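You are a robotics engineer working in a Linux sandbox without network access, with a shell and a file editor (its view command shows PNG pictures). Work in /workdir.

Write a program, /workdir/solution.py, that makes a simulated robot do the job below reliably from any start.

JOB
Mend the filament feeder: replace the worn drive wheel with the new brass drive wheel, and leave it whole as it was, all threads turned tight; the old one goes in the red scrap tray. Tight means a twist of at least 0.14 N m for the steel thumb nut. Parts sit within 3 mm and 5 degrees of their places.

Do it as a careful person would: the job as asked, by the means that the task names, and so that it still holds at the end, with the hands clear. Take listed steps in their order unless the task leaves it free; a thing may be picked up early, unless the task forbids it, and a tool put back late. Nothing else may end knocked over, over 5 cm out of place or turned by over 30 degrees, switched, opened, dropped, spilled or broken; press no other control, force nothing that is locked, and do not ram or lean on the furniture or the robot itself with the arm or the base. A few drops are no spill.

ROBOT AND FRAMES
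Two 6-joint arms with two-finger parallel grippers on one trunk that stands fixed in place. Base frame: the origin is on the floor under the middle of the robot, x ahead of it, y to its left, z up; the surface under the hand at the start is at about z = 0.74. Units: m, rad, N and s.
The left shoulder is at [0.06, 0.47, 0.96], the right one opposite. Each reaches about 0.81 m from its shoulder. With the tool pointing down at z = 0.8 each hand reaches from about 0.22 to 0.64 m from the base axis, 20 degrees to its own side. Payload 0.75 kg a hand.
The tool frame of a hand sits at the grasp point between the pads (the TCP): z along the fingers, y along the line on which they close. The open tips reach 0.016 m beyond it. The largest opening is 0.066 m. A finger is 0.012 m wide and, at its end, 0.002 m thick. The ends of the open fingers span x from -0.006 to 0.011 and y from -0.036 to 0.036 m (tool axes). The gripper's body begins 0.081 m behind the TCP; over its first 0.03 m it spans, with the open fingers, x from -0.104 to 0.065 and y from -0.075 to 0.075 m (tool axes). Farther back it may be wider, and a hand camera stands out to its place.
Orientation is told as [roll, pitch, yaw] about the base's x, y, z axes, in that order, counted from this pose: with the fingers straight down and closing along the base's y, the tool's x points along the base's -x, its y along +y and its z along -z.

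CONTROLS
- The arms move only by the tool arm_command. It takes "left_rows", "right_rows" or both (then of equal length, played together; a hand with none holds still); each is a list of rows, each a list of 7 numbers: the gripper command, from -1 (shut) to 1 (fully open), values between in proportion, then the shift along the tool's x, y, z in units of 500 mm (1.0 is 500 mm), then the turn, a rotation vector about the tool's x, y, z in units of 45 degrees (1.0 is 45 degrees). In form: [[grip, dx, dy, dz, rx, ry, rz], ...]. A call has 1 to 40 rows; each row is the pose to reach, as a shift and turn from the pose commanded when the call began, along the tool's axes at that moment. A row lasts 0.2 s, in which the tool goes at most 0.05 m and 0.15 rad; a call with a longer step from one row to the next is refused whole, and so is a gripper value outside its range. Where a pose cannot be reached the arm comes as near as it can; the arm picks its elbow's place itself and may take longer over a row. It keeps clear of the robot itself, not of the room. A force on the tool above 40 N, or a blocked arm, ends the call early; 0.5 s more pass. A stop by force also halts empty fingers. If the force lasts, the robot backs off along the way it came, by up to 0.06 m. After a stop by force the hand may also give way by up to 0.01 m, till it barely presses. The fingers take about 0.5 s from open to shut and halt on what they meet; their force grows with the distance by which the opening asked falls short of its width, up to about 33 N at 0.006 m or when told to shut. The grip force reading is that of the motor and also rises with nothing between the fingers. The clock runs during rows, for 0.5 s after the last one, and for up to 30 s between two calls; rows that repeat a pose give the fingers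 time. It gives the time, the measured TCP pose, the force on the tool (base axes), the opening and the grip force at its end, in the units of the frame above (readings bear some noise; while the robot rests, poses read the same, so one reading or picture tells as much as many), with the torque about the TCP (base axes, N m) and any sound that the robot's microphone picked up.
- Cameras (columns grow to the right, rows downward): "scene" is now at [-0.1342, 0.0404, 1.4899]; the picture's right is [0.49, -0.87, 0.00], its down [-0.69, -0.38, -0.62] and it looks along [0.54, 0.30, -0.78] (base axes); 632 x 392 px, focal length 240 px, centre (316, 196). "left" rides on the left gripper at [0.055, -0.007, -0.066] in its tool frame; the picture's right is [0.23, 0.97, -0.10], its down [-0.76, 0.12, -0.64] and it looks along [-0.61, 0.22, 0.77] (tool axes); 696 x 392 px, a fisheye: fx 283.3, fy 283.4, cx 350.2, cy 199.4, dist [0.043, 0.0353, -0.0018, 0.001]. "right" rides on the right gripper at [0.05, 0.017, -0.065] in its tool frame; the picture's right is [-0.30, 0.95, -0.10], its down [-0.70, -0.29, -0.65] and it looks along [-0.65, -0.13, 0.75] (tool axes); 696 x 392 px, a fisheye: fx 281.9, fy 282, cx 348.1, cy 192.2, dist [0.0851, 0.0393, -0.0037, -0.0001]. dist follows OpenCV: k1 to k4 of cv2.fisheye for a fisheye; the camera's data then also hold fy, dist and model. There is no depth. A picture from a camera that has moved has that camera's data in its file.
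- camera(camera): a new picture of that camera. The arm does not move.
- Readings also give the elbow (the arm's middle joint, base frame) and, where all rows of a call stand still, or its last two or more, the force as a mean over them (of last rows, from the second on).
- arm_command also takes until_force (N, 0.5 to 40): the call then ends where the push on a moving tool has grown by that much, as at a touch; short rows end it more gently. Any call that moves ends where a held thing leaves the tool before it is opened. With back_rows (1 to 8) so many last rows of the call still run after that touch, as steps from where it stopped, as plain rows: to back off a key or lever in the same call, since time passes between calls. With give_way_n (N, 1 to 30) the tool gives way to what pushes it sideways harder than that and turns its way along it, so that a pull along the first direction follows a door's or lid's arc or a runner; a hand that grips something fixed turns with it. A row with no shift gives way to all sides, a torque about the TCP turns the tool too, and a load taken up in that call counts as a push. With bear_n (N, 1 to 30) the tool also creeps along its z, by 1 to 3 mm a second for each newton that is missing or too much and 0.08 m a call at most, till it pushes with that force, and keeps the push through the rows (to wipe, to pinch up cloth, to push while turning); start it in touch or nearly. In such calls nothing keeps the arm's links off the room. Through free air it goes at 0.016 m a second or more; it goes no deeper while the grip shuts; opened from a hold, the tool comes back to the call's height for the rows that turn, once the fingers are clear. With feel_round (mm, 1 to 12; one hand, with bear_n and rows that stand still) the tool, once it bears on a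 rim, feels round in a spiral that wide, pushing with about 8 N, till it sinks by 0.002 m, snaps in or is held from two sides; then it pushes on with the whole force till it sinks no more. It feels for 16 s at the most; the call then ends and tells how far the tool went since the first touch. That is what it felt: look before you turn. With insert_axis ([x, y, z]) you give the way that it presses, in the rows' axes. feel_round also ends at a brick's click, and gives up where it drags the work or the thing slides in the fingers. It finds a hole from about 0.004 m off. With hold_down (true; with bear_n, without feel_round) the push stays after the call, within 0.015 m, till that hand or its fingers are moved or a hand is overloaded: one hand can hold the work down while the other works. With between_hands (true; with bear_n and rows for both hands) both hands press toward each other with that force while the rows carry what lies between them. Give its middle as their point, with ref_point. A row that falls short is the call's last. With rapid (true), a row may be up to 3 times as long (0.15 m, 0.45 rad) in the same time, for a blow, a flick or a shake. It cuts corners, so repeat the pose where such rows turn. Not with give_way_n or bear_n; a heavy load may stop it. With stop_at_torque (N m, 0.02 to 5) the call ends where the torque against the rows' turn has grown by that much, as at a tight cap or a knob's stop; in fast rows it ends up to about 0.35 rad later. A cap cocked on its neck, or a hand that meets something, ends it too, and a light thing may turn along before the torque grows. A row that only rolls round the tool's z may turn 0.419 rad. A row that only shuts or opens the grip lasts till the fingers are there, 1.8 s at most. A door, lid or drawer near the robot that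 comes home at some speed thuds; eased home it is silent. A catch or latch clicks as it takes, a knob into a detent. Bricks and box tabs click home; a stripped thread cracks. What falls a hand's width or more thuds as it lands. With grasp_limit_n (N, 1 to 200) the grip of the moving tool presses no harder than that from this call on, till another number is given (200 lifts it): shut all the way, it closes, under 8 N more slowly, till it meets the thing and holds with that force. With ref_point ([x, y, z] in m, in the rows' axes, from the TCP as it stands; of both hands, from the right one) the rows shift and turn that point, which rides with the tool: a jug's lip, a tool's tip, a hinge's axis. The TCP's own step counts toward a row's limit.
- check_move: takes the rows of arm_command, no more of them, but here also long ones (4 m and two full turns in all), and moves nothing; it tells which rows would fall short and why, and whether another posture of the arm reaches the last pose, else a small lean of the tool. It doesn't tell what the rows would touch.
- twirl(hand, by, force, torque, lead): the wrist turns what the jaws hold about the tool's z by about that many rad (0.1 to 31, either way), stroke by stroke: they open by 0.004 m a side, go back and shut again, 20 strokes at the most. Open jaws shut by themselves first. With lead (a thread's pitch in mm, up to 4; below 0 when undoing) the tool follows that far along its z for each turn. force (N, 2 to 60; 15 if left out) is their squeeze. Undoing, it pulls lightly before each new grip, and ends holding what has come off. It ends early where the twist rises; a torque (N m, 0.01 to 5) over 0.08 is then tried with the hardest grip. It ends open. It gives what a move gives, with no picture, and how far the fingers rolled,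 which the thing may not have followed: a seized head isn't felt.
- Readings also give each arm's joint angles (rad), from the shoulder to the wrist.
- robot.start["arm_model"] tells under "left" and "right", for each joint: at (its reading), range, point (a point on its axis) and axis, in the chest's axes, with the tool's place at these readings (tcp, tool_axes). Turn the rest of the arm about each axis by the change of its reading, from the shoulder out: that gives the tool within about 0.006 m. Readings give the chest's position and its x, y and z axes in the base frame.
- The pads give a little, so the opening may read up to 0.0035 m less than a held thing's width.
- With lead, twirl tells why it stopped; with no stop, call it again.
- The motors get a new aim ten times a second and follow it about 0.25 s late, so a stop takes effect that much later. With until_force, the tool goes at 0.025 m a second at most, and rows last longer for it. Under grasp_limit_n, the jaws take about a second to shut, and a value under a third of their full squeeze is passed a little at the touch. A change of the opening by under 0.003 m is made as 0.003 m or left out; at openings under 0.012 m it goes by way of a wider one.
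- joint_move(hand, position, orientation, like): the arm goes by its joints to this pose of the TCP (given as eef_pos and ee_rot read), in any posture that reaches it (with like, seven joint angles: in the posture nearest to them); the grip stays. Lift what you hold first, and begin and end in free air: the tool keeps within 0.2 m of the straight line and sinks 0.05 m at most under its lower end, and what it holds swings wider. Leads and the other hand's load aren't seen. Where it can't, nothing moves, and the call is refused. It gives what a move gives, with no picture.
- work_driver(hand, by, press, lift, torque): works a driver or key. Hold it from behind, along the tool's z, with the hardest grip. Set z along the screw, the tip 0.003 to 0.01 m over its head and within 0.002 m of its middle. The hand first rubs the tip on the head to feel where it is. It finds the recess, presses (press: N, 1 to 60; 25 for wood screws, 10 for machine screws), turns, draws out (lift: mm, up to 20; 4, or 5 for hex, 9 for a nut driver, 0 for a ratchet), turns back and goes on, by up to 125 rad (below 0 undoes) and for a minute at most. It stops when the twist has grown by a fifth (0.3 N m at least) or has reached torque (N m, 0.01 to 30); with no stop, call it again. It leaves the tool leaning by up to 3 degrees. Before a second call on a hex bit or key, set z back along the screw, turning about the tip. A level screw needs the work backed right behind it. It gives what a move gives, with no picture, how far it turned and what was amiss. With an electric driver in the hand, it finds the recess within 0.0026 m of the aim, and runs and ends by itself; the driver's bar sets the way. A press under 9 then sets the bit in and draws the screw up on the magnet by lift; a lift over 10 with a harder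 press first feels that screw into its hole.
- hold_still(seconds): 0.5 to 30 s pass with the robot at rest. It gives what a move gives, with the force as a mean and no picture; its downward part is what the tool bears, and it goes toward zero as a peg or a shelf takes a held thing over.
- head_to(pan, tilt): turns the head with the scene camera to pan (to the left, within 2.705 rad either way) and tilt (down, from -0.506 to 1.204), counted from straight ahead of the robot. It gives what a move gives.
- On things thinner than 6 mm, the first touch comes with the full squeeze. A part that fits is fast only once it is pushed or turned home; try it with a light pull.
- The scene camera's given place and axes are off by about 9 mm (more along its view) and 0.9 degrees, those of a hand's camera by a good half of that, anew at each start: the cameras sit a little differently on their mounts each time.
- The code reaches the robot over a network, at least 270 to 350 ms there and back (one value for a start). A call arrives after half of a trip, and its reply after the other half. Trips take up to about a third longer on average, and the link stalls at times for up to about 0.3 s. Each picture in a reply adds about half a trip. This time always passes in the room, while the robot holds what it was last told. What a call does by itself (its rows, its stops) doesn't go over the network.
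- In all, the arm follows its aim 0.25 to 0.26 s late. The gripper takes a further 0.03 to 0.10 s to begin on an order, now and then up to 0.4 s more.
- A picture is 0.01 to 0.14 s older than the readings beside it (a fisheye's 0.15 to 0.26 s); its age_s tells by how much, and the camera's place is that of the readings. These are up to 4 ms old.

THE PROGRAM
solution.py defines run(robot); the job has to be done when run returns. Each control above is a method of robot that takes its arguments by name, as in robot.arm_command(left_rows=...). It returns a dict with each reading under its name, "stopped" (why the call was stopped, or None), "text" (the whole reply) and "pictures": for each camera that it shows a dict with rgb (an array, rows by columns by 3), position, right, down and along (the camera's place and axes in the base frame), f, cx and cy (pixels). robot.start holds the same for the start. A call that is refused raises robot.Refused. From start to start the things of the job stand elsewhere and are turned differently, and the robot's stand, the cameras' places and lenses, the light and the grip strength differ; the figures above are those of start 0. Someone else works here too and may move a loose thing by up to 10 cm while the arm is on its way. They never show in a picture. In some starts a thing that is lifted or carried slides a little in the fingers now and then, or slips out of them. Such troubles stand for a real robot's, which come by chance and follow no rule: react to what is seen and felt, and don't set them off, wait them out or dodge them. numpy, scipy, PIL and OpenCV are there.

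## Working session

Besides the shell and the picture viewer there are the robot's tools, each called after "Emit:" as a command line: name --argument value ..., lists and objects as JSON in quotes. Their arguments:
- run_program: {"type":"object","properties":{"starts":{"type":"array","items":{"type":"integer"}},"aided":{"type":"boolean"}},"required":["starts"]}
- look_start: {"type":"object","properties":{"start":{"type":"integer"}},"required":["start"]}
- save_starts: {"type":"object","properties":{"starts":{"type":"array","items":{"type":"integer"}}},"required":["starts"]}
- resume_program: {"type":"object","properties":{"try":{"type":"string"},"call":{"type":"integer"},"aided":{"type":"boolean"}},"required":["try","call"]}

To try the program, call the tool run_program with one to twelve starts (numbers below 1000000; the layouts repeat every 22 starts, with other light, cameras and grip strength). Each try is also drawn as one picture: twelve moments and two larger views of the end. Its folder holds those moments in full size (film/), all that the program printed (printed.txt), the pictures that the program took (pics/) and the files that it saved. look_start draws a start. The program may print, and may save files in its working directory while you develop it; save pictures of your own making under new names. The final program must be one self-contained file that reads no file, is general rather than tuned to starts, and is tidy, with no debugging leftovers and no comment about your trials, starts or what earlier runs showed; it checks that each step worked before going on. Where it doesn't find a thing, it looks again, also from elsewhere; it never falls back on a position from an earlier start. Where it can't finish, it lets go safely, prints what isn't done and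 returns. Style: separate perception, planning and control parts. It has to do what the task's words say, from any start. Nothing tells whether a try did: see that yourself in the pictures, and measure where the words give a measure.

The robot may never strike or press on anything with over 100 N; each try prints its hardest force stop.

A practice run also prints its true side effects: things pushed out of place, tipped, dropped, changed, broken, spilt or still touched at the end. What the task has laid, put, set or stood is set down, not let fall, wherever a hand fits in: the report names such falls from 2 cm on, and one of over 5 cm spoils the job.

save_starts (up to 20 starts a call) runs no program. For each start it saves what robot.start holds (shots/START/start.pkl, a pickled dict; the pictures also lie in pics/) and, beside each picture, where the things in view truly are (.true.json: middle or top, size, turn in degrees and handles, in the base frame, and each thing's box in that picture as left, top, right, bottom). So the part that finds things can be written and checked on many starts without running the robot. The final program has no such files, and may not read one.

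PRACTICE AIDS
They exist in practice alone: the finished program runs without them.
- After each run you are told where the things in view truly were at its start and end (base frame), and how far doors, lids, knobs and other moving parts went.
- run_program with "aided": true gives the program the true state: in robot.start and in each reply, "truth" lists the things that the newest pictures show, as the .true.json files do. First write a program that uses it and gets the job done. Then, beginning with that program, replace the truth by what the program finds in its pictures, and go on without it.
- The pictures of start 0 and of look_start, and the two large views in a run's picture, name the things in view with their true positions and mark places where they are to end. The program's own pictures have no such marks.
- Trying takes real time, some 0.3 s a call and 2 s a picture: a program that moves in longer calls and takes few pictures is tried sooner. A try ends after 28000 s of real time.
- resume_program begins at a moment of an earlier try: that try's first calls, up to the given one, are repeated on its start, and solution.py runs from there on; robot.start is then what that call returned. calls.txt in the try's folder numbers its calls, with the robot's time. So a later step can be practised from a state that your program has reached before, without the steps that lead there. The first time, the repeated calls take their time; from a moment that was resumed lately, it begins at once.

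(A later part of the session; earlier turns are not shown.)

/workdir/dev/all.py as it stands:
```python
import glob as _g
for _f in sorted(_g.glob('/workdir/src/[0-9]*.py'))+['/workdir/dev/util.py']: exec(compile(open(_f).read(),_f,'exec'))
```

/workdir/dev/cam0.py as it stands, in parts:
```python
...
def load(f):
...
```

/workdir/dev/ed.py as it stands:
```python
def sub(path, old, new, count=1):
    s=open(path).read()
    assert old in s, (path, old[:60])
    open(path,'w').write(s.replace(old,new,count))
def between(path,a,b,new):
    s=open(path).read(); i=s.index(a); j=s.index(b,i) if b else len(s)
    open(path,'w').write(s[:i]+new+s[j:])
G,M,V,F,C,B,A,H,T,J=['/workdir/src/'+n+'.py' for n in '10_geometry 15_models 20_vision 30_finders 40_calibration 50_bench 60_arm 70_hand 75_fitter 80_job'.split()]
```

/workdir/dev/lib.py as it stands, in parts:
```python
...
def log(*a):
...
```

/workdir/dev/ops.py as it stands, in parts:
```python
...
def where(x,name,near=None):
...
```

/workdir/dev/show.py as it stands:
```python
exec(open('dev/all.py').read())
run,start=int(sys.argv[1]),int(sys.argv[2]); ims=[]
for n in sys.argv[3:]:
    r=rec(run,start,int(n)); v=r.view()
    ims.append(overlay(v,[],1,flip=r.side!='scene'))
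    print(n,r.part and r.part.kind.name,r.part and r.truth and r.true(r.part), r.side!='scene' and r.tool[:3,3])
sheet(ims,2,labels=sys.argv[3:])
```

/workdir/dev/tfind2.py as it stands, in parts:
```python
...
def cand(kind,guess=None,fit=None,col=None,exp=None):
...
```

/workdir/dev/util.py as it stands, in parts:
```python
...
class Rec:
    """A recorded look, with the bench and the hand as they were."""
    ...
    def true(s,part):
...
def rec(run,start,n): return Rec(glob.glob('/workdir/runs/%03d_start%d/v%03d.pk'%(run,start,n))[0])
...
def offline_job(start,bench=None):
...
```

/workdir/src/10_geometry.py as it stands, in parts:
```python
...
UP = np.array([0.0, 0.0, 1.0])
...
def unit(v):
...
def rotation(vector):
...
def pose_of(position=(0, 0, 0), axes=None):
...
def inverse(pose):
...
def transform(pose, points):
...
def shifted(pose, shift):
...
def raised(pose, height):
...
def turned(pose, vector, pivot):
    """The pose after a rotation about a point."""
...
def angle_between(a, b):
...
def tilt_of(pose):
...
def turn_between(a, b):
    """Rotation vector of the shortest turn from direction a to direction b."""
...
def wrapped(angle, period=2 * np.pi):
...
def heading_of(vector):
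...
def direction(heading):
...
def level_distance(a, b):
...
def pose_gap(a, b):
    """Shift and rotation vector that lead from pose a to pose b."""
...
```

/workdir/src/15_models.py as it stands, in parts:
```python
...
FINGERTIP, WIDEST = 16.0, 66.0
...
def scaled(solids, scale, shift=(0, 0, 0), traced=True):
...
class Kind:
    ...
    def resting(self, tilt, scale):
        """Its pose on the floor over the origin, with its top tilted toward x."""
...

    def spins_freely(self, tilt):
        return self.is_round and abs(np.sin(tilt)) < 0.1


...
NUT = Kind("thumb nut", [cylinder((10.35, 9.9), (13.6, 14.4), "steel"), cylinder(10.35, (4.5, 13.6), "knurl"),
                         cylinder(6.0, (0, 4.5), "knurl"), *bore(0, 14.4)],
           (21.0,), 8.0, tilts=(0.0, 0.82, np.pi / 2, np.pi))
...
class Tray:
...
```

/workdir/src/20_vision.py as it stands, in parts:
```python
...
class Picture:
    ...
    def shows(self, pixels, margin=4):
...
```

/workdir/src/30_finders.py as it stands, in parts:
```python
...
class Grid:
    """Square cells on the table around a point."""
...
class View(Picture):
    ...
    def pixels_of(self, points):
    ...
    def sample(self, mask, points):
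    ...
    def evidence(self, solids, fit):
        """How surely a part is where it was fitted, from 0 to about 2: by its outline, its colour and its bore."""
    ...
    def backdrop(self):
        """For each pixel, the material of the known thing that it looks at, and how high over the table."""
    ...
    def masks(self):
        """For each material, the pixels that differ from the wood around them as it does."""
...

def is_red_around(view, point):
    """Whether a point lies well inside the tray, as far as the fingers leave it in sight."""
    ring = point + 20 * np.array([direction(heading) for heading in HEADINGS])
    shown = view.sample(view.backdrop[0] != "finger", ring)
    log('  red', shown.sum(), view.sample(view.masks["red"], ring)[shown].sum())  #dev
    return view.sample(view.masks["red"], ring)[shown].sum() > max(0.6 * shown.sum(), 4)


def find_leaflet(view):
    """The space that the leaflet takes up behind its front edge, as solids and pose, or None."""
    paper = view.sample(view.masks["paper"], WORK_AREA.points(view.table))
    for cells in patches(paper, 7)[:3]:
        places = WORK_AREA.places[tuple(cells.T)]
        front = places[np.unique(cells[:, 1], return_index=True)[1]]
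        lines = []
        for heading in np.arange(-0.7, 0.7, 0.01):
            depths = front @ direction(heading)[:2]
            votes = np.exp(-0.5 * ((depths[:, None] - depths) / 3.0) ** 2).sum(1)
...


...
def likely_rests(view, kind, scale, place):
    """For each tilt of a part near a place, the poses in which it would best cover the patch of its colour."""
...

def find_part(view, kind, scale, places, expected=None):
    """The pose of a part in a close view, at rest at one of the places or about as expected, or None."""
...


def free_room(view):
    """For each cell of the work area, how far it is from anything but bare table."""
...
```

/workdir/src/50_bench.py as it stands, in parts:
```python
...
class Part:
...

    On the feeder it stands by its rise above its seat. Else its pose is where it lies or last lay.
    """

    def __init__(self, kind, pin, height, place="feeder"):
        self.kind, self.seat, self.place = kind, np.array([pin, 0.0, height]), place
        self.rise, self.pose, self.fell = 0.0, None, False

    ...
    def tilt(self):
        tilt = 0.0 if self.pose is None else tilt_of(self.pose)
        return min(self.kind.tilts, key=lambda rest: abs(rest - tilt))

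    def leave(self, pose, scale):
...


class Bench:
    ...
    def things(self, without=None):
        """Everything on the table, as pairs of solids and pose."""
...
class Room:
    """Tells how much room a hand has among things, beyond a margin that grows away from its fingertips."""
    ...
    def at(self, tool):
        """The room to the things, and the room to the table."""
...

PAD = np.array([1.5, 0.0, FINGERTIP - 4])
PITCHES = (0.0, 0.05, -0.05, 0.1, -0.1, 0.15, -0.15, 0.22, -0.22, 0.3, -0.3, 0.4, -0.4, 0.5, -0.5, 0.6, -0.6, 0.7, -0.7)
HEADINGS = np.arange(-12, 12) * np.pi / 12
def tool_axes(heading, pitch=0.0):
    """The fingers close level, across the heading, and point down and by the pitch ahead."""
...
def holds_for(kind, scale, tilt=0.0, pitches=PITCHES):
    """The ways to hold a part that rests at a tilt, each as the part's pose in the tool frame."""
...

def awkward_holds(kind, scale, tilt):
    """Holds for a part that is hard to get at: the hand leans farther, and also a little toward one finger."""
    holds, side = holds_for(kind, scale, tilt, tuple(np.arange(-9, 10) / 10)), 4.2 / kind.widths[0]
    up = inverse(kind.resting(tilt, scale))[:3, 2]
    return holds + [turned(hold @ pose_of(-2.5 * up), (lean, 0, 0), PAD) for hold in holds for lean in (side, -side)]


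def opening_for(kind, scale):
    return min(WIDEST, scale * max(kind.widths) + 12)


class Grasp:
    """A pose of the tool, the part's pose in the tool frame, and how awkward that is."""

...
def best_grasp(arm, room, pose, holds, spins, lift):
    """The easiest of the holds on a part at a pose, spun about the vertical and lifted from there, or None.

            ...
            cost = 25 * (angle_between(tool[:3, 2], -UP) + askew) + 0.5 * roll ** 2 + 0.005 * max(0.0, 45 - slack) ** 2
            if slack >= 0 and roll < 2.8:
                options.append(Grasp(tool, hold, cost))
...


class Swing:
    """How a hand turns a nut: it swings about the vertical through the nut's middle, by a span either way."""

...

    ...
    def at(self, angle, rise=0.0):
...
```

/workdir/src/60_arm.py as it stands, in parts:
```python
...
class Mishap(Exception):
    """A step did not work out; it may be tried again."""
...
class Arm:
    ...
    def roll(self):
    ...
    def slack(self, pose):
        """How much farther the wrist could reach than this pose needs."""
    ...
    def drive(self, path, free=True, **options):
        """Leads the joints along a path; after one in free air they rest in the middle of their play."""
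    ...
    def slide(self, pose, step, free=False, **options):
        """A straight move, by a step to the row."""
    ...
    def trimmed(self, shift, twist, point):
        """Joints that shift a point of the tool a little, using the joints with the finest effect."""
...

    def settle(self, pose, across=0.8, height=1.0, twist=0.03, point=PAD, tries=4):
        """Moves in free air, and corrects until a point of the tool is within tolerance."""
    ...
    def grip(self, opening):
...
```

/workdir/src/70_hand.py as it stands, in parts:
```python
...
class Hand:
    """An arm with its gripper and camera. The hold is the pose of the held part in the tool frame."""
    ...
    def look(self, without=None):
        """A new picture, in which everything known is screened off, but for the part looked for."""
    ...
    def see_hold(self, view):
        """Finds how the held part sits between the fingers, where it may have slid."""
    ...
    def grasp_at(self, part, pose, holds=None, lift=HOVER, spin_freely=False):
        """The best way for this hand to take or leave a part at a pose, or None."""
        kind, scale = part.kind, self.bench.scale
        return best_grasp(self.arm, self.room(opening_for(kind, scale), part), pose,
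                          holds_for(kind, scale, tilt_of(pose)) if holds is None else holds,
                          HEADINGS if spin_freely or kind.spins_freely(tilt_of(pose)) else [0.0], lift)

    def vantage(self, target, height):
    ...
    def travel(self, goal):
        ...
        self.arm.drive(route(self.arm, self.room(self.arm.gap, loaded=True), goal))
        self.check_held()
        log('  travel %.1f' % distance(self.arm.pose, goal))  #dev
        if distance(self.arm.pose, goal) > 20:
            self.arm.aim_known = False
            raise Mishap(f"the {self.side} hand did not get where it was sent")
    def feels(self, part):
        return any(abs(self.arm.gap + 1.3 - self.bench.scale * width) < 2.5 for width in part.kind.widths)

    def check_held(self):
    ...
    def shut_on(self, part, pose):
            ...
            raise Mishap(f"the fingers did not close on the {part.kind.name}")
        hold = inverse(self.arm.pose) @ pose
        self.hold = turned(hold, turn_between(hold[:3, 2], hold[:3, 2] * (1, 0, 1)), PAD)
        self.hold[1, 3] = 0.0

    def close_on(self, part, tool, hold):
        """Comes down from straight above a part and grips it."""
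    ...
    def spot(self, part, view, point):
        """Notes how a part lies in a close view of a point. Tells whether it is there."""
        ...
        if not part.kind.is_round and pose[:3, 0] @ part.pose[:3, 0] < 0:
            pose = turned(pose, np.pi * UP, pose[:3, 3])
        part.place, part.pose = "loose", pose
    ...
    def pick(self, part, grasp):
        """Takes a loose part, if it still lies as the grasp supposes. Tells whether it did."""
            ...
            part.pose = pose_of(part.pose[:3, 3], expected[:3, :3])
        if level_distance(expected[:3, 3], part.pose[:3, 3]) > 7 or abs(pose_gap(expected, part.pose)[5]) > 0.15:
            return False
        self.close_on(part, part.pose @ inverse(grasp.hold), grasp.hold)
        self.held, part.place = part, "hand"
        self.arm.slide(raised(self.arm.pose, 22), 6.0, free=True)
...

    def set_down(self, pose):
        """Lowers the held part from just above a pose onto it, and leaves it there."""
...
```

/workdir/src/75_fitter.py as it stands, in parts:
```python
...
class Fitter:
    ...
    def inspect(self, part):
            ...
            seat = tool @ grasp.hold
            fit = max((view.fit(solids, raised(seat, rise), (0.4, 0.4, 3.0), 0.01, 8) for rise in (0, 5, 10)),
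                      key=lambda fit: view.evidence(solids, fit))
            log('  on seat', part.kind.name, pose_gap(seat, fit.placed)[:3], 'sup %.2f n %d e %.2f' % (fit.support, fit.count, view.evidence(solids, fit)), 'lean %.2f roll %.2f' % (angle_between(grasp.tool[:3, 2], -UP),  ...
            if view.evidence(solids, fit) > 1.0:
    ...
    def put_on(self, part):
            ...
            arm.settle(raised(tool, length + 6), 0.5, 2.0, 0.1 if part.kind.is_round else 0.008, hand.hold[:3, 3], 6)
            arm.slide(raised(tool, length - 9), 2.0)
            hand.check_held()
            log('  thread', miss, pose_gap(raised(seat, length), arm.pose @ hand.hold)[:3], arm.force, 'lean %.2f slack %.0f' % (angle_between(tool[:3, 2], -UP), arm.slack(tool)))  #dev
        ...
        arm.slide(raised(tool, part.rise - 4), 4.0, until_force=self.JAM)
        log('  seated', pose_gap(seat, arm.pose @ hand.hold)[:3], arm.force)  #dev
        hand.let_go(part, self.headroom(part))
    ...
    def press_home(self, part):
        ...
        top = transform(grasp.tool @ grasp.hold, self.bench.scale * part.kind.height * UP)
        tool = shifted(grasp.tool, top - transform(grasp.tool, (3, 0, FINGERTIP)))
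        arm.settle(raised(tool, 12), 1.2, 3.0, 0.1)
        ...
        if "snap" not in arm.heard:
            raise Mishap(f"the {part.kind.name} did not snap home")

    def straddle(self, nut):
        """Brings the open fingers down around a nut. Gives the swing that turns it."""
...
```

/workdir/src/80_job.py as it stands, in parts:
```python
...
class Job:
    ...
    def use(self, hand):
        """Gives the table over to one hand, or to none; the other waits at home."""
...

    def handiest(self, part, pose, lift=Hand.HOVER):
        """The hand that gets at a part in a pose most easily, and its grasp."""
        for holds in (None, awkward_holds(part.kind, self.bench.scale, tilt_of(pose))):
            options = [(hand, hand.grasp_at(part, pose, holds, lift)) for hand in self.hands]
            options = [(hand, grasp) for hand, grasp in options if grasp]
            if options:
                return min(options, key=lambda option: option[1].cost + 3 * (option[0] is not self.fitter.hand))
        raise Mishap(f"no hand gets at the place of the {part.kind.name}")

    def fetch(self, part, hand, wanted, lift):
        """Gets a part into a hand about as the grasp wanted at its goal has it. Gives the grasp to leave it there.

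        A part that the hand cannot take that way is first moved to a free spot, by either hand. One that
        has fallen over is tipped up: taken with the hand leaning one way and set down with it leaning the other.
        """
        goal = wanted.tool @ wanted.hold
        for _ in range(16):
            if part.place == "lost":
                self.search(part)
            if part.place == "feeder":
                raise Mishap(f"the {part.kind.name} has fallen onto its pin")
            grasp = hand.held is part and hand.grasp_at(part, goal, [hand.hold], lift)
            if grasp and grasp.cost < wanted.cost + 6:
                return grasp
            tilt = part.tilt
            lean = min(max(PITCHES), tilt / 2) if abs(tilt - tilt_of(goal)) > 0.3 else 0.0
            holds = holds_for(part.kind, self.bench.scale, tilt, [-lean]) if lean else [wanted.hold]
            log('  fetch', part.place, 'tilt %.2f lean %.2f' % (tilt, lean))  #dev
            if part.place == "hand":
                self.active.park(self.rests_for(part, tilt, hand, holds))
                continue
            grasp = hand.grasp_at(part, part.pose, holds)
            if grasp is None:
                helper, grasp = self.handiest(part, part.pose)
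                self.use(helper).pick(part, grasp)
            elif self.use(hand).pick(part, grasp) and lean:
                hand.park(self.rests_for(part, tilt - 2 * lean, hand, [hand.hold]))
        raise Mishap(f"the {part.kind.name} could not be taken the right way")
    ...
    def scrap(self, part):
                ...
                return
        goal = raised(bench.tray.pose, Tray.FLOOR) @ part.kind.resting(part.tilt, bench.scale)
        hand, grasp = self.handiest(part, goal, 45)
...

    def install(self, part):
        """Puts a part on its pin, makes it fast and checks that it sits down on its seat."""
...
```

View /tmp/m.png

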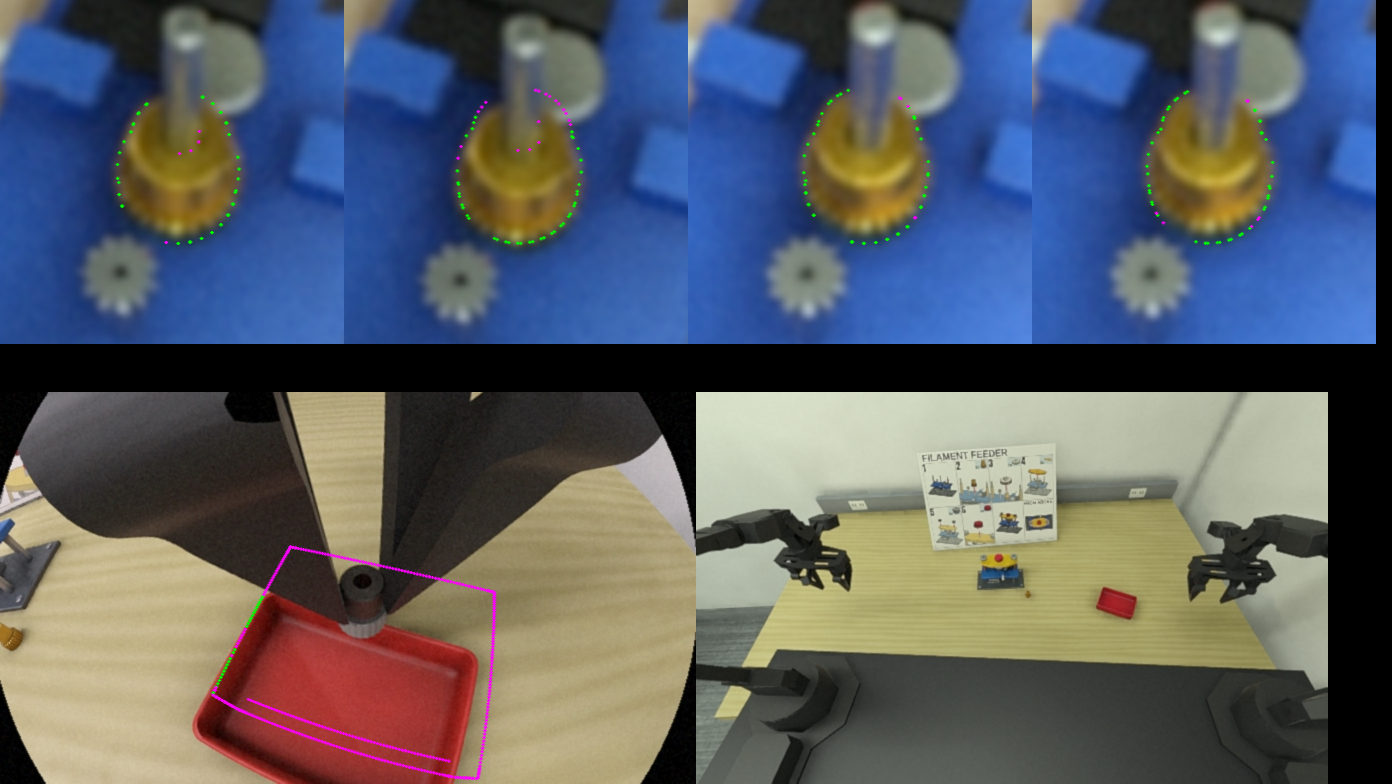

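```bash
cd /workdir && cat > /tmp/e.py <<'E'
exec(open('dev/ed.py').read())
# --- rests
sub(M,'''    def spins_freely(self, tilt):''','''    def nearest_tilt(self, pose):
        return min(self.tilts, key=lambda tilt: abs(tilt - tilt_of(pose)))

    def spins_freely(self, tilt):''')
sub(B,'''        tilt = 0.0 if self.pose is None else tilt_of(self.pose)
        return min(self.kind.tilts, key=lambda rest: abs(rest - tilt))
''','''        return 0.0 if self.pose is None else self.kind.nearest_tilt(self.pose)
''')
sub(H,'''        kind, scale = part.kind, self.bench.scale
        return best_grasp(self.arm, self.room(opening_for(kind, scale), part), pose,
                          holds_for(kind, scale, tilt_of(pose)) if holds is None else holds,
                          HEADINGS if spin_freely or kind.spins_freely(tilt_of(pose)) else [0.0], lift)
''','''        kind, scale, tilt = part.kind, self.bench.scale, part.kind.nearest_tilt(pose)
        return best_grasp(self.arm, self.room(opening_for(kind, scale), part), pose,
                          holds_for(kind, scale, tilt) if holds is None else holds,
                          HEADINGS if spin_freely or kind.spins_freely(tilt) else [0.0], lift)
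''')
# --- tray
between(F,"def is_red_around(","def find_leaflet(",'''def refit_tray(view, tray):
    """The tray as a close view shows it, in part and near where it was thought to stand, or None."""
    grid, patch = Grid(tray.pose[:2, 3], 140, 2.0), Grid((0, 0), 80, 2.0)
    points = grid.points(view.table + 17)
    shown = view.sample(view.backdrop[0] != "finger", points) & view.shows(view.pixels_of(points))
    votes = np.where(view.sample(view.masks["red"], points), 1, -1).astype(np.float32) * shown
    best = (0.3 * tray.size.prod() / grid.cell ** 2, None)
    for turn in np.arange(0, np.pi, np.pi / 24):
        axes = rotation(turn * UP) @ tray.pose[:3, :3]
        shape = (np.abs(patch.places @ axes[:2, :2]) < tray.size / 2 - 3).all(-1).astype(np.float32)
        _, cover, _, cell = cv2.minMaxLoc(cv2.matchTemplate(votes, shape, cv2.TM_CCORR))
        if cover > best[0]:
            middle = grid.points(view.table)[cell[1] + len(shape) // 2, cell[0] + len(shape) // 2]
            best = (cover, Tray(pose_of(middle, axes), tray.size))
    log('  tray %.2f' % (best[0] * 4 / tray.size.prod()), best[1] and pose_gap(tray.pose, best[1].pose))  #dev
    return best[1]


''')
between(J,"        goal = raised(bench.tray.pose, Tray.FLOOR)","    def install(",'''        stand = bench.tray.pose
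        goal = raised(stand, Tray.FLOOR) @ part.kind.resting(part.tilt, bench.scale)
        hand, grasp = self.handiest(part, goal, 45)
        if hand is None:
            raise Mishap("no hand reaches into the scrap tray")
        grasp = self.fetch(part, hand, grasp, 45)
        hand.travel(raised(grasp.tool, 45))
        view = hand.look(part)
        hand.see_hold(view)
        bench.tray = refit_tray(view, bench.tray)
        if bench.tray is None or level_distance(bench.tray.pose[:3, 3], stand[:3, 3]) > 30:
            raise Mishap("the scrap tray is no longer where it stood")
        hand.set_down(shifted(grasp.tool @ grasp.hold, bench.tray.pose[:3, 3] - stand[:3, 3]))
        view = hand.look(part)
        found, bench.tray = hand.spot(part, view, part.pose[:3, 3]), refit_tray(view, bench.tray)
        if not (found and bench.tray and bench.tray.holds(part.pose[:3, 3])):
            raise Mishap(f"the {part.kind.name} is not to be seen in the tray")

''')
# --- cover that leans
between(F,"def find_part(","def free_room(",'''def propped_poses(view, kind, scale, place):
    """Poses of a part that is seen at a place but leans on something."""
    middle, poses = scale * kind.height / 2 * UP, []
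    sight = view.pose[:3, 3] - transform(place, middle)
    for turn in [np.zeros(3)] + [angle * axis for axis in np.eye(3)[:2] for angle in (-0.9, -0.45, 0.45, 0.9)]:
        pose = place @ turned(np.eye(4), turn, middle)
        sunk = place[2, 3] - transform(pose, scale * kind.corners)[:, 2].min()
        poses.append(shifted(pose, sight * sunk / sight[2]))
    return poses


def find_part(view, kind, scale, places, expected=None):
    """The pose of a part in a close view, at rest at one of the places or about as expected, or None."""
    solids, middle, found = scaled(kind.solids, scale), scale * kind.height / 2 * UP, [(1.3, None)]
    guesses = [rest for place in places for rest in likely_rests(view, kind, scale, place)]
    for guess in guesses + ([] if expected is None else [expected]):
        spin = 0.003 if kind.spins_freely(tilt_of(guess)) else 0.3
        fit = view.fit(solids, guess, (10, 10, 0.5), (0.003, 0.003, spin), 16 if guess is expected else 8, middle)
        found.append((view.evidence(solids, fit) + 0.12 * (guess is expected), fit.placed))
        cand(kind, guess, fit, found[-1][0], guess is expected)  #dev
    if not kind.is_round and max(score for score, _ in found) < 2.1:
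        guesses = [pose for _, pose in found[1:]]
        for guess in guesses + [pose for place in places[:2] for pose in propped_poses(view, kind, scale, place)]:
            fit = view.fit(solids, view.fit(solids, guess, 15, 0.25, 25, middle).placed, 15, 0.25, 8, middle)
            found.append((view.evidence(solids, fit) - 0.3 * (tilt_of(fit.placed) < 0.05), fit.placed))
            cand(kind, fit.placed, fit, found[-1][0], False)  #dev
    cand(kind)  #dev
    return max(found, key=lambda option: option[0])[1]


''')
sub(H,'''        if level_distance(expected[:3, 3], part.pose[:3, 3]) > 7 or abs(pose_gap(expected, part.pose)[5]) > 0.15:
''','''        gap = pose_gap(expected, part.pose)
        if np.linalg.norm(gap[:3]) > 7 or np.linalg.norm(gap[3:]) > 0.15:
''')
sub(H,"pose = turned(pose, np.pi * UP, pose[:3, 3])","pose = pose @ pose_of(axes=rotation(np.pi * UP))")
# --- end to end
between(B,"def awkward_holds(","def opening_for(",'''def awkward_holds(kind, scale, tilt):
    """Holds for a part that is hard to get at.

    The hand leans farther, or a little toward one finger, or takes a lying part by its ends.
    """
    holds, side = holds_for(kind, scale, tilt, tuple(np.arange(-9, 10) / 10)), 4.2 / kind.widths[0]
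    up, middle = inverse(kind.resting(tilt, scale))[:3, 2], scale * kind.height / 2 * UP
    by_ends = [hold @ turned(np.eye(4), spin * up, middle) for hold in holds for spin in (np.pi / 2, -np.pi / 2)]
    return (holds + [turned(hold @ pose_of(-2.5 * up), (lean, 0, 0), PAD) for hold in holds for lean in (side, -side)]
            + (by_ends if abs(np.sin(tilt)) > 0.1 else []))


''')
sub(H,'''        hold = inverse(self.arm.pose) @ pose
        self.hold = turned(hold, turn_between(hold[:3, 2], hold[:3, 2] * (1, 0, 1)), PAD)
        self.hold[1, 3] = 0.0
''','''        self.hold = inverse(self.arm.pose) @ pose
        if abs(self.hold[1, 2]) < 0.5:
            self.hold = turned(self.hold, turn_between(self.hold[:3, 2], self.hold[:3, 2] * (1, 0, 1)), PAD)
            self.hold[1, 3] = 0.0
''')
sub(H,'''        return any(abs(self.arm.gap + 1.3 - self.bench.scale * width) < 2.5 for width in part.kind.widths)
''','''        widths = self.bench.scale * np.array([*part.kind.widths, part.kind.height])
        return np.abs(self.arm.gap + 1.3 - widths).min() < 2.5 and not self.arm.is_shut
''')
sub(B,"            if slack >= 0 and roll < 2.8:","            if slack >= 0 and roll < 2.8 and abs(tool[2, 1]) < 0.5:")
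# --- drag
sub(B,'''class Swing:
''','''def ways_out(things, table, kind, scale, pose):
    """Level shifts that take a part out of a corner without meeting anything, the most open end first."""
    corners = scale * np.vstack([kind.corners, (kind.corners + np.roll(kind.corners, 1, 0)) / 2])
    room, options = Room(things, table, corners), []
    for heading in HEADINGS:
        shift = 65 * direction(heading)
        spares = [room.at(shifted(pose, share * shift + 2.5 * UP))[0] for share in np.linspace(0, 1, 7)]
        if min(spares) > min(spares[0], 0.0) - 1.0:
            options.append((spares[-1] - 0.3 * shift[0], shift))
    return [shift for _, shift in sorted(options, key=lambda option: -option[0])]


def rake_pose(arm, room, kind, scale, pose, shift):
    """Where the shut fingers start that are to move a part by a shift: behind it, else on top of it. Or None."""
    corners, middle = transform(pose, scale * kind.corners), transform(pose, scale * kind.height / 2 * UP)
    if kind.is_round:
        behind = middle + (((corners - middle) @ unit(shift)).min() - 9) * unit(shift)
        touches = [np.r_[behind[:2], corners[:, 2].min() + 8], np.r_[middle[:2], corners[:, 2].max()]]
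    else:
        touches = [transform(pose, scale * np.array([along, 0, kind.height])) for along in (10, -10, 35, -35)]
    for pitch in (0.0, 0.25, -0.25, 0.5, -0.5, 0.75, -0.75, 1.0, -1.0):
        for touch, heading in product(touches, sorted(HEADINGS[::2], key=abs)):
            axes = tool_axes(heading_of(touch - arm.shoulder) + heading, pitch)
            tool = pose_of(touch - axes @ TIP, axes)
            way = [tool, raised(tool, 25), shifted(tool, shift / 2), shifted(tool, shift)]
            if all(arm.slack(stop) > 0 and min(room.at(stop)) > 0 for stop in way) and all(map(arm.reaches, way)):
                return tool
    return None


class Swing:
''')
sub(B,"PAD = np.array([1.5, 0.0, FINGERTIP - 4])\n","PAD, TIP = np.array([1.5, 0.0, FINGERTIP - 4]), np.array([3.0, 0.0, FINGERTIP])\n")
sub(T,"transform(grasp.tool, (3, 0, FINGERTIP))","transform(grasp.tool, TIP)")
sub(H,'''    def set_down(self, pose):''','''    def rake(self, part, tool, shift):
        """Slides a part along with the shut fingers, which start from a pose and press down lightly."""
        self.arm.grip(0.0)
        self.travel(raised(tool, 25))
        self.arm.slide(raised(tool, -5), 3.0)
        log('  rake', pose_gap(tool, self.arm.pose)[:3], self.arm.force, shift, 'lean %.2f' % angle_between(tool[:3, 2], -UP), 'at', transform(inverse(part.pose) @ tool, TIP))  #dev
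        part.place, part.pose = "lost", shifted(part.pose, 0.7 * shift)
        self.arm.slide(shifted(tool, shift - 5 * UP), 4.0, until_force=18)
        self.arm.slide(raised(self.arm.pose, 25), 6.0, free=True)

    def set_down(self, pose):''')
between(J,"    def handiest(","    def fetch(",'''    def handiest(self, part, pose, lift=Hand.HOVER):
        """The hand that gets at a part in a pose most easily, and its grasp; both are None if no hand does."""
        for holds in (None, awkward_holds(part.kind, self.bench.scale, part.kind.nearest_tilt(pose))):
            options = [(hand, hand.grasp_at(part, pose, holds, lift)) for hand in self.hands]
            options = [(hand, grasp) for hand, grasp in options if grasp]
            if options:
                return min(options, key=lambda option: option[1].cost + 3 * (option[0] is not self.fitter.hand))
        return None, None

    def rake_for(self, part):
        """A hand that can slide a part out into the open, with its first pose and its shift; else None."""
        bench, rooms = self.bench, [hand.room(0.0, part) for hand in self.hands]
        for shift in ways_out(bench.things(part), bench.table, part.kind, bench.scale, part.pose):
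            for hand, room in zip(self.hands, rooms):
                tool = rake_pose(hand.arm, room, part.kind, bench.scale, part.pose, shift)
                if tool is not None:
                    return hand, tool, shift
        return None

    def take_anyhow(self, part):
        """Takes a loose part with whichever hand gets at it. If it cannot be gripped, slides it into the open."""
        hand, grasp = self.handiest(part, part.pose)
        rake = (hand is None or part.misses >= 2) and self.rake_for(part)
        if rake:
            part.misses = 0
            self.use(rake[0]).rake(part, *rake[1:])
        elif hand:
            self.use(hand).pick(part, grasp)
        else:
            part.place = "lost"
            raise Mishap(f"no hand gets at the {part.kind.name}")

''')
sub(J,'''            if grasp is None:
                helper, grasp = self.handiest(part, part.pose)
                self.use(helper).pick(part, grasp)
''','''            if grasp is None or part.misses >= 2:
                self.take_anyhow(part)
''')
sub(J,'''            helper, grasp = self.handiest(part, part.pose)
            if not self.use(helper).pick(part, grasp):
                raise Mishap(f"the {part.kind.name} still lies on the feeder")
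''','''            self.take_anyhow(part)
            if part.place != "hand":
                raise Mishap(f"the {part.kind.name} has fallen onto the feeder")
''')
sub(B,"self.rise, self.pose, self.fell = 0.0, None, False","self.rise, self.pose, self.fell, self.misses = 0.0, None, False, 0")
sub(B,"Else its pose is where it lies or last lay.\n","Else its pose is where it lies or last lay.\n    Misses counts the grips that have failed to lift it from there.\n")
sub(H,'''        self.close_on(part, part.pose @ inverse(grasp.hold), grasp.hold)
''','''        part.misses += 1
        self.close_on(part, part.pose @ inverse(grasp.hold), grasp.hold)
''')
sub(H,'''        self.check_held()
        return True
''','''        self.check_held()
        part.misses = 0
        return True
''')
# --- seat height
sub(T,'''            fit = max((view.fit(solids, raised(seat, rise), (0.4, 0.4, 3.0), 0.01, 8) for rise in (0, 5, 10)),
                      key=lambda fit: view.evidence(solids, fit))
''','''            fits = [view.fit(solids, raised(seat, rise), (0.4, 0.4, 3.0), 0.01, 8) for rise in (part.rise, 0, 5, 10)]
            fit = max(fits, key=lambda fit: view.evidence(solids, fit) + 0.1 * (fit is fits[0]))
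''')
sub(T,'''        log('  seated',''','''        if part.kind is not NUT:
            part.rise = max(0.0, arm.pose[2, 3] - tool[2, 3])
        log('  seated',''')
sub(T,'''            raise Mishap(f"the {part.kind.name} did not snap home")
''','''            raise Mishap(f"the {part.kind.name} did not snap home")
        part.rise = 0.0
''')
# --- fine descent
sub(A,'''    def settle(self, pose''','''    def ease(self, pose, point, step):
        """A short, straight move of a point of the tool, with the finest joints alone."""
        shift = transform(pose, point) - transform(self.pose, point)
        count = int(np.linalg.norm(shift) / step) + 1
        self.drive(np.linspace(self.joints, self.trimmed(shift, 0.0, point), count + 1)[1:], False)

    def settle(self, pose''')
sub(T,"            arm.slide(raised(tool, length - 9), 2.0)\n","            arm.ease(raised(tool, length - 9), hand.hold[:3, 3], 2.0)\n")
E
python /tmp/e.py; sed -n 1,12p src/10_geometry.py
```

```text
from contextlib import suppress
from functools import cached_property

import cv2
import numpy as np
from scipy.optimize import least_squares
from scipy.spatial.transform import Rotation

UP = np.array([0.0, 0.0, 1.0])
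TOOL_DOWN = np.diag([-1.0, 1.0, -1.0])
```

```bash
cd /workdir && sed -i 's/^from functools import cached_property/from functools import cached_property\nfrom itertools import product/' src/10_geometry.py && cat > dev/ttray.py <<'E'
exec(open('dev/all.py').read())
L=[]
def log(*a): L.append(a[0])
for g in sys.argv[1:]:
  for f in sorted(glob.glob(g)):
    d=pickle.load(open(f,'rb'))
    if d['side']=='scene' or d['without']!=5 or not d['tray'] or level_distance(d['tool'][:3,3],d['tray'][0][:3,3])>40 or not d['truth']: continue
    r=Rec(f); t=refit_tray(r.view(),r.bench.tray)
    tr=[t for t in r.truth if t['name']=='red scrap tray']
    if not tr: continue
    p=transform(r.bench.site.pose,transform(inverse(r.W),1000*np.array(tr[0]['centre'])))
    print(f[5:],r.side[0],L[-1],'was',(r.bench.tray.pose[:2,3]-p[:2]).round(),'now',t and (t.pose[:2,3]-p[:2]).round(),t and round(np.degrees(wrapped(heading_of(t.pose[:3,0])-np.radians(tr[0]['yaw']),np.pi))),r.bench.tray.size.round(),tr[0]['size'])
E
python dev/ttray.py 'runs/029*/v*.pk' > /tmp/a.txt & 
cat > /tmp/t.py <<'E'
exec(open('dev/all.py').read())
import time
_C=[]
def cand(kind,guess=None,fit=None,col=None,exp=None):
    if fit is not None: _C.append((col,'%s%s t%.0f s%.2f/%d e%.2f'%('*'*exp,fit.placed[:3,3].round(),np.degrees(tilt_of(guess)),fit.support,fit.count,col))); return
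    print('    cand',' | '.join(c[1] for c in sorted(_C,reverse=True)[:3])); _C.clear()
for n in (22,39,40):
    r=rec(30,4,n); v=r.view(); t=time.time(); p=r.part
    r.hand.spot(p,v,r.true(p)[0][0]); print(r.true(p),'%.1f s'%(time.time()-t))
    job=offline_job(4,r.bench); t=time.time(); h,g=job.handiest(p,p.pose); print(h and h.side,g and g.tool[:3,2],g and g.cost,time.time()-t); t=time.time()
    k=job.rake_for(p); print(k and (k[0].side,k[1][:3,3],k[1][:3,2],k[2]),time.time()-t)
E
python /tmp/t.py; wait; cat /tmp/a.txt
```

```text
    cand [537. 265. 738.] t8 s1.00/151 e2.09 | [537. 265. 738.] t8 s1.00/151 e2.09 | [537. 265. 738.] t8 s1.00/151 e2.09
[(array([537.57, 264.21, 741.26]), 172)] 1.4 s
None None None 0.23867273330688477
('left', array([534.69, 274.83, 761.16]), array([ 0.,  0., -1.]), array([ 0., 65.,  0.])) 0.1180262565612793
    cand [537. 265. 737.] t8 s1.00/141 e2.11 | [537. 265. 737.] t8 s1.00/141 e2.11 | [537. 265. 737.] t8 s1.00/141 e2.11
[(array([537.57, 264.21, 741.26]), 172)] 1.2 s
None None None 0.22932720184326172
('left', array([534.59, 275.06, 760.78]), array([ 0.,  0., -1.]), array([ 0., 65.,  0.])) 0.08987569808959961
    cand [555. 263. 733.] t0 s1.00/121 e2.10 | *[536. 259. 736.] t0 s0.05/7 e0.60
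[(array([556.55, 261.1 , 737.26]), 180)] 0.1 s
None None None 0.22040677070617676
('left', array([549.3 , 279.53, 754.88]), array([ 0.42, -0.54, -0.73]), array([-62.79,  16.82,   0.  ])) 0.39356184005737305
029_start0/v025.pk l   tray 0.50 was [7. 0.] now [-5. 24.] 0 [109.  83.] [0.111, 0.084, 0.025]
029_start0/v026.pk l   tray 0.64 was [7. 0.] now [ 5. -8.] 0 [109.  83.] [0.111, 0.084, 0.025]
029_start1/v030.pk r   tray 0.49 was [1. 1.] now [ 7. 11.] 13 [111.  86.] [0.115, 0.087, 0.025]
029_start1/v031.pk r   tray 0.63 was [1. 1.] now [11.  7.] -2 [111.  86.] [0.115, 0.087, 0.025]
029_start12/v031.pk r   tray 0.63 was [ 4. -1.] now [ 2. -9.] 1 [110.  74.] [0.114, 0.078, 0.025]
029_start12/v032.pk r   tray 0.71 was [ 4. -1.] now [14.  1.] 9 [110.  74.] [0.114, 0.078, 0.025]
029_start13/v030.pk r   tray 0.85 was [6. 0.] now [-0.  0.] -6 [117.  80.] [0.115, 0.084, 0.027]
029_start13/v031.pk r   tray 0.80 was [6. 0.] now [8. 4.] -6 [117.  80.] [0.115, 0.084, 0.027]
029_start17/v030.pk r   tray 0.70 was [3. 0.] now [-5. -8.] 5 [113.  73.] [0.117, 0.075, 0.026]
029_start17/v031.pk r   tray 0.72 was [3. 0.] now [ -5. -10.] 5 [113.  73.] [0.117, 0.075, 0.026]
029_start2/v027.pk l   tray 0.46 was [4. 4.] now [-8. -4.] 5 [101.  81.] [0.105, 0.084, 0.025]
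029_start2/v028.pk l   tray 0.59 was [4. 4.] now [10.  4.] -2 [101.  81.] [0.105, 0.084, 0.025]
029_start4/v031.pk r   tray 0.58 was [1. 5.] now [ 1. -5.] 16 [107.  78.] [0.113, 0.08, 0.026]
029_start4/v032.pk r   tray 0.69 was [1. 4.] now [7. 2.] 8 [107.  78.] [0.113, 0.08, 0.026]
029_start6/v032.pk r   tray 0.79 was [ 19. -12.] now [1. 4.] 3 [104.  80.] [0.104, 0.077, 0.024]
029_start6/v033.pk r   tray 0.70 was [18. -9.] now [-2. -3.] 3 [104.  80.] [0.104, 0.077, 0.024]
029_start7/v030.pk r   tray 0.31 was [ 2. -4.] now [6. 4.] 6 [116.  85.] [0.118, 0.084, 0.025]
029_start7/v031.pk r   tray 0.57 was [ 2. -4.] now [14.  2.] -1 [116.  85.] [0.118, 0.084, 0.025]
029_start8/v025.pk l   tray 0.53 was [ 9. -1.] now [5. 3.] -5 [109.  84.] [0.11, 0.083, 0.023]
029_start8/v026.pk l   tray 0.59 was [ 8. -1.] now [8. 1.] 2 [109.  84.] [0.11, 0.083, 0.023]
029_start9/v031.pk r   tray 0.72 was [ -75. -613.] now [ -87. -621.] 0 [111.  76.] [0.115, 0.076, 0.024]
029_start9/v032.pk r   tray 0.75 was [ -75. -613.] now [ -87. -621.] 0 [111.  76.] [0.115, 0.076, 0.024]
```

```bash
cd /workdir && cat > /tmp/e.py <<'E'
exec(open('dev/ed.py').read())
between(F,"def refit_tray(","def find_leaflet(",'''def refit_tray(view, tray):
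    """The tray as a close view shows it, in part and near where it was thought to stand, or None."""
    grid, patch, half = Grid(tray.pose[:2, 3], 140, 2.0), Grid((0, 0), 80, 2.0), 40
    points = grid.points(view.table + Tray.RIM - 5)
    shown = view.sample(view.backdrop[0] != "finger", points) & view.shows(view.pixels_of(points))
    votes = (np.where(view.sample(view.masks["red"], points), 1, -1) * shown).astype(np.float32)
    middles, best = grid.points(view.table)[half:-half, half:-half], (0.2, None)
    for turn in np.arange(-12, 12) * np.pi / 24:
        axes = rotation(turn * UP) @ tray.pose[:3, :3]
        shape = (np.abs(patch.places @ axes[:2, :2]) < tray.size / 2 + 1).all(-1).astype(np.float32)
        scores = (cv2.matchTemplate(votes, shape, cv2.TM_CCORR) / shape.sum()
                  - 0.001 * level_distance(middles, tray.pose[:3, 3]) - 0.05 * abs(turn))
        if scores.max() > best[0]:
            best = (scores.max(), Tray(pose_of(middles.reshape(-1, 3)[scores.argmax()], axes), tray.size))
    log('  tray %.2f' % best[0], best[1] and pose_gap(tray.pose, best[1].pose))  #dev
    return best[1]


''')
E
python /tmp/e.py; python dev/ttray.py 'runs/029*/v*.pk' | cut -c1-80;  python dev/show.py 29 7 30 31; cp /tmp/m.png /tmp/m1.png; python dev/show.py 29 0 25 26; python -c "
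import cv2,numpy as np; cv2.imwrite('/tmp/m.png',cv2.resize(np.vstack([cv2.imread('/tmp/m1.png'),cv2.imread('/tmp/m.png')]),None,fx=.7,fy=.7,interpolation=cv2.INTER_AREA))"
```

```text
029_start0/v025.pk l   tray 0.46 was [7. 0.] now [-1.  0.] 0 [109.  83.] [0.111,
029_start0/v026.pk l   tray 0.61 was [7. 0.] now [-1.  0.] 0 [109.  83.] [0.111,
029_start1/v030.pk r   tray 0.46 was [1. 1.] now [-1.  1.] -2 [111.  86.] [0.115
029_start1/v031.pk r   tray 0.63 was [1. 1.] now [-1.  1.] -2 [111.  86.] [0.115
029_start12/v031.pk r   tray 0.67 was [ 4. -1.] now [ 2. -1.] 1 [110.  74.] [0.1
029_start12/v032.pk r   tray 0.78 was [ 4. -1.] now [4. 1.] 1 [110.  74.] [0.114
029_start13/v030.pk r   tray 0.86 was [6. 0.] now [2. 0.] 1 [117.  80.] [0.115, 
029_start13/v031.pk r   tray 0.88 was [6. 0.] now [2. 0.] 1 [117.  80.] [0.115, 
029_start17/v030.pk r   tray 0.69 was [3. 0.] now [-1. -2.] -2 [113.  73.] [0.11
029_start17/v031.pk r   tray 0.75 was [3. 0.] now [ 1. -2.] -2 [113.  73.] [0.11
029_start2/v027.pk l   tray 0.46 was [4. 4.] now [-0. -0.] -2 [101.  81.] [0.105
029_start2/v028.pk l   tray 0.60 was [4. 4.] now [ 2. -0.] -2 [101.  81.] [0.105
029_start4/v031.pk r   tray 0.57 was [1. 5.] now [ 1. -1.] 1 [107.  78.] [0.113,
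029_start4/v032.pk r   tray 0.74 was [1. 4.] now [ 1. -2.] 1 [107.  78.] [0.113,
029_start6/v032.pk r   tray 0.67 was [ 19. -12.] now [-1.  0.] -5 [104.  80.] [0
029_start6/v033.pk r   tray 0.61 was [18. -9.] now [-4.  1.] 3 [104.  80.] [0.10
029_start7/v030.pk r   tray 0.28 was [ 2. -4.] now [-0.  0.] -1 [116.  85.] [0.1
029_start7/v031.pk r   tray 0.52 was [ 2. -4.] now [2. 0.] -1 [116.  85.] [0.118
029_start8/v025.pk l   tray 0.49 was [ 9. -1.] now [-3.  3.] -5 [109.  84.] [0.1
029_start8/v026.pk l   tray 0.54 was [ 8. -1.] now [-0. -1.] 2 [109.  84.] [0.11
029_start9/v031.pk r   tray 0.70 was [ -75. -613.] now [ -81. -617.] 0 [111.  76
029_start9/v032.pk r   tray 0.76 was [ -75. -613.] now [ -81. -617.] 0 [111.  76
30 worn drive wheel [(array([383.29, -48.27, 810.95]), 0)] [384.95 -48.21 826.31]
31 worn drive wheel [(array([380.29, -47.26, 765.95]), 0)] [382.87 -47.45 812.99]
25 worn drive wheel [(array([440.03,  66.35, 801.46]), 0)] [439.86  65.36 817.58]
26 worn drive wheel [(array([442.02,  67.37, 755.46]), 0)] [442.89  66.66 802.44]
```

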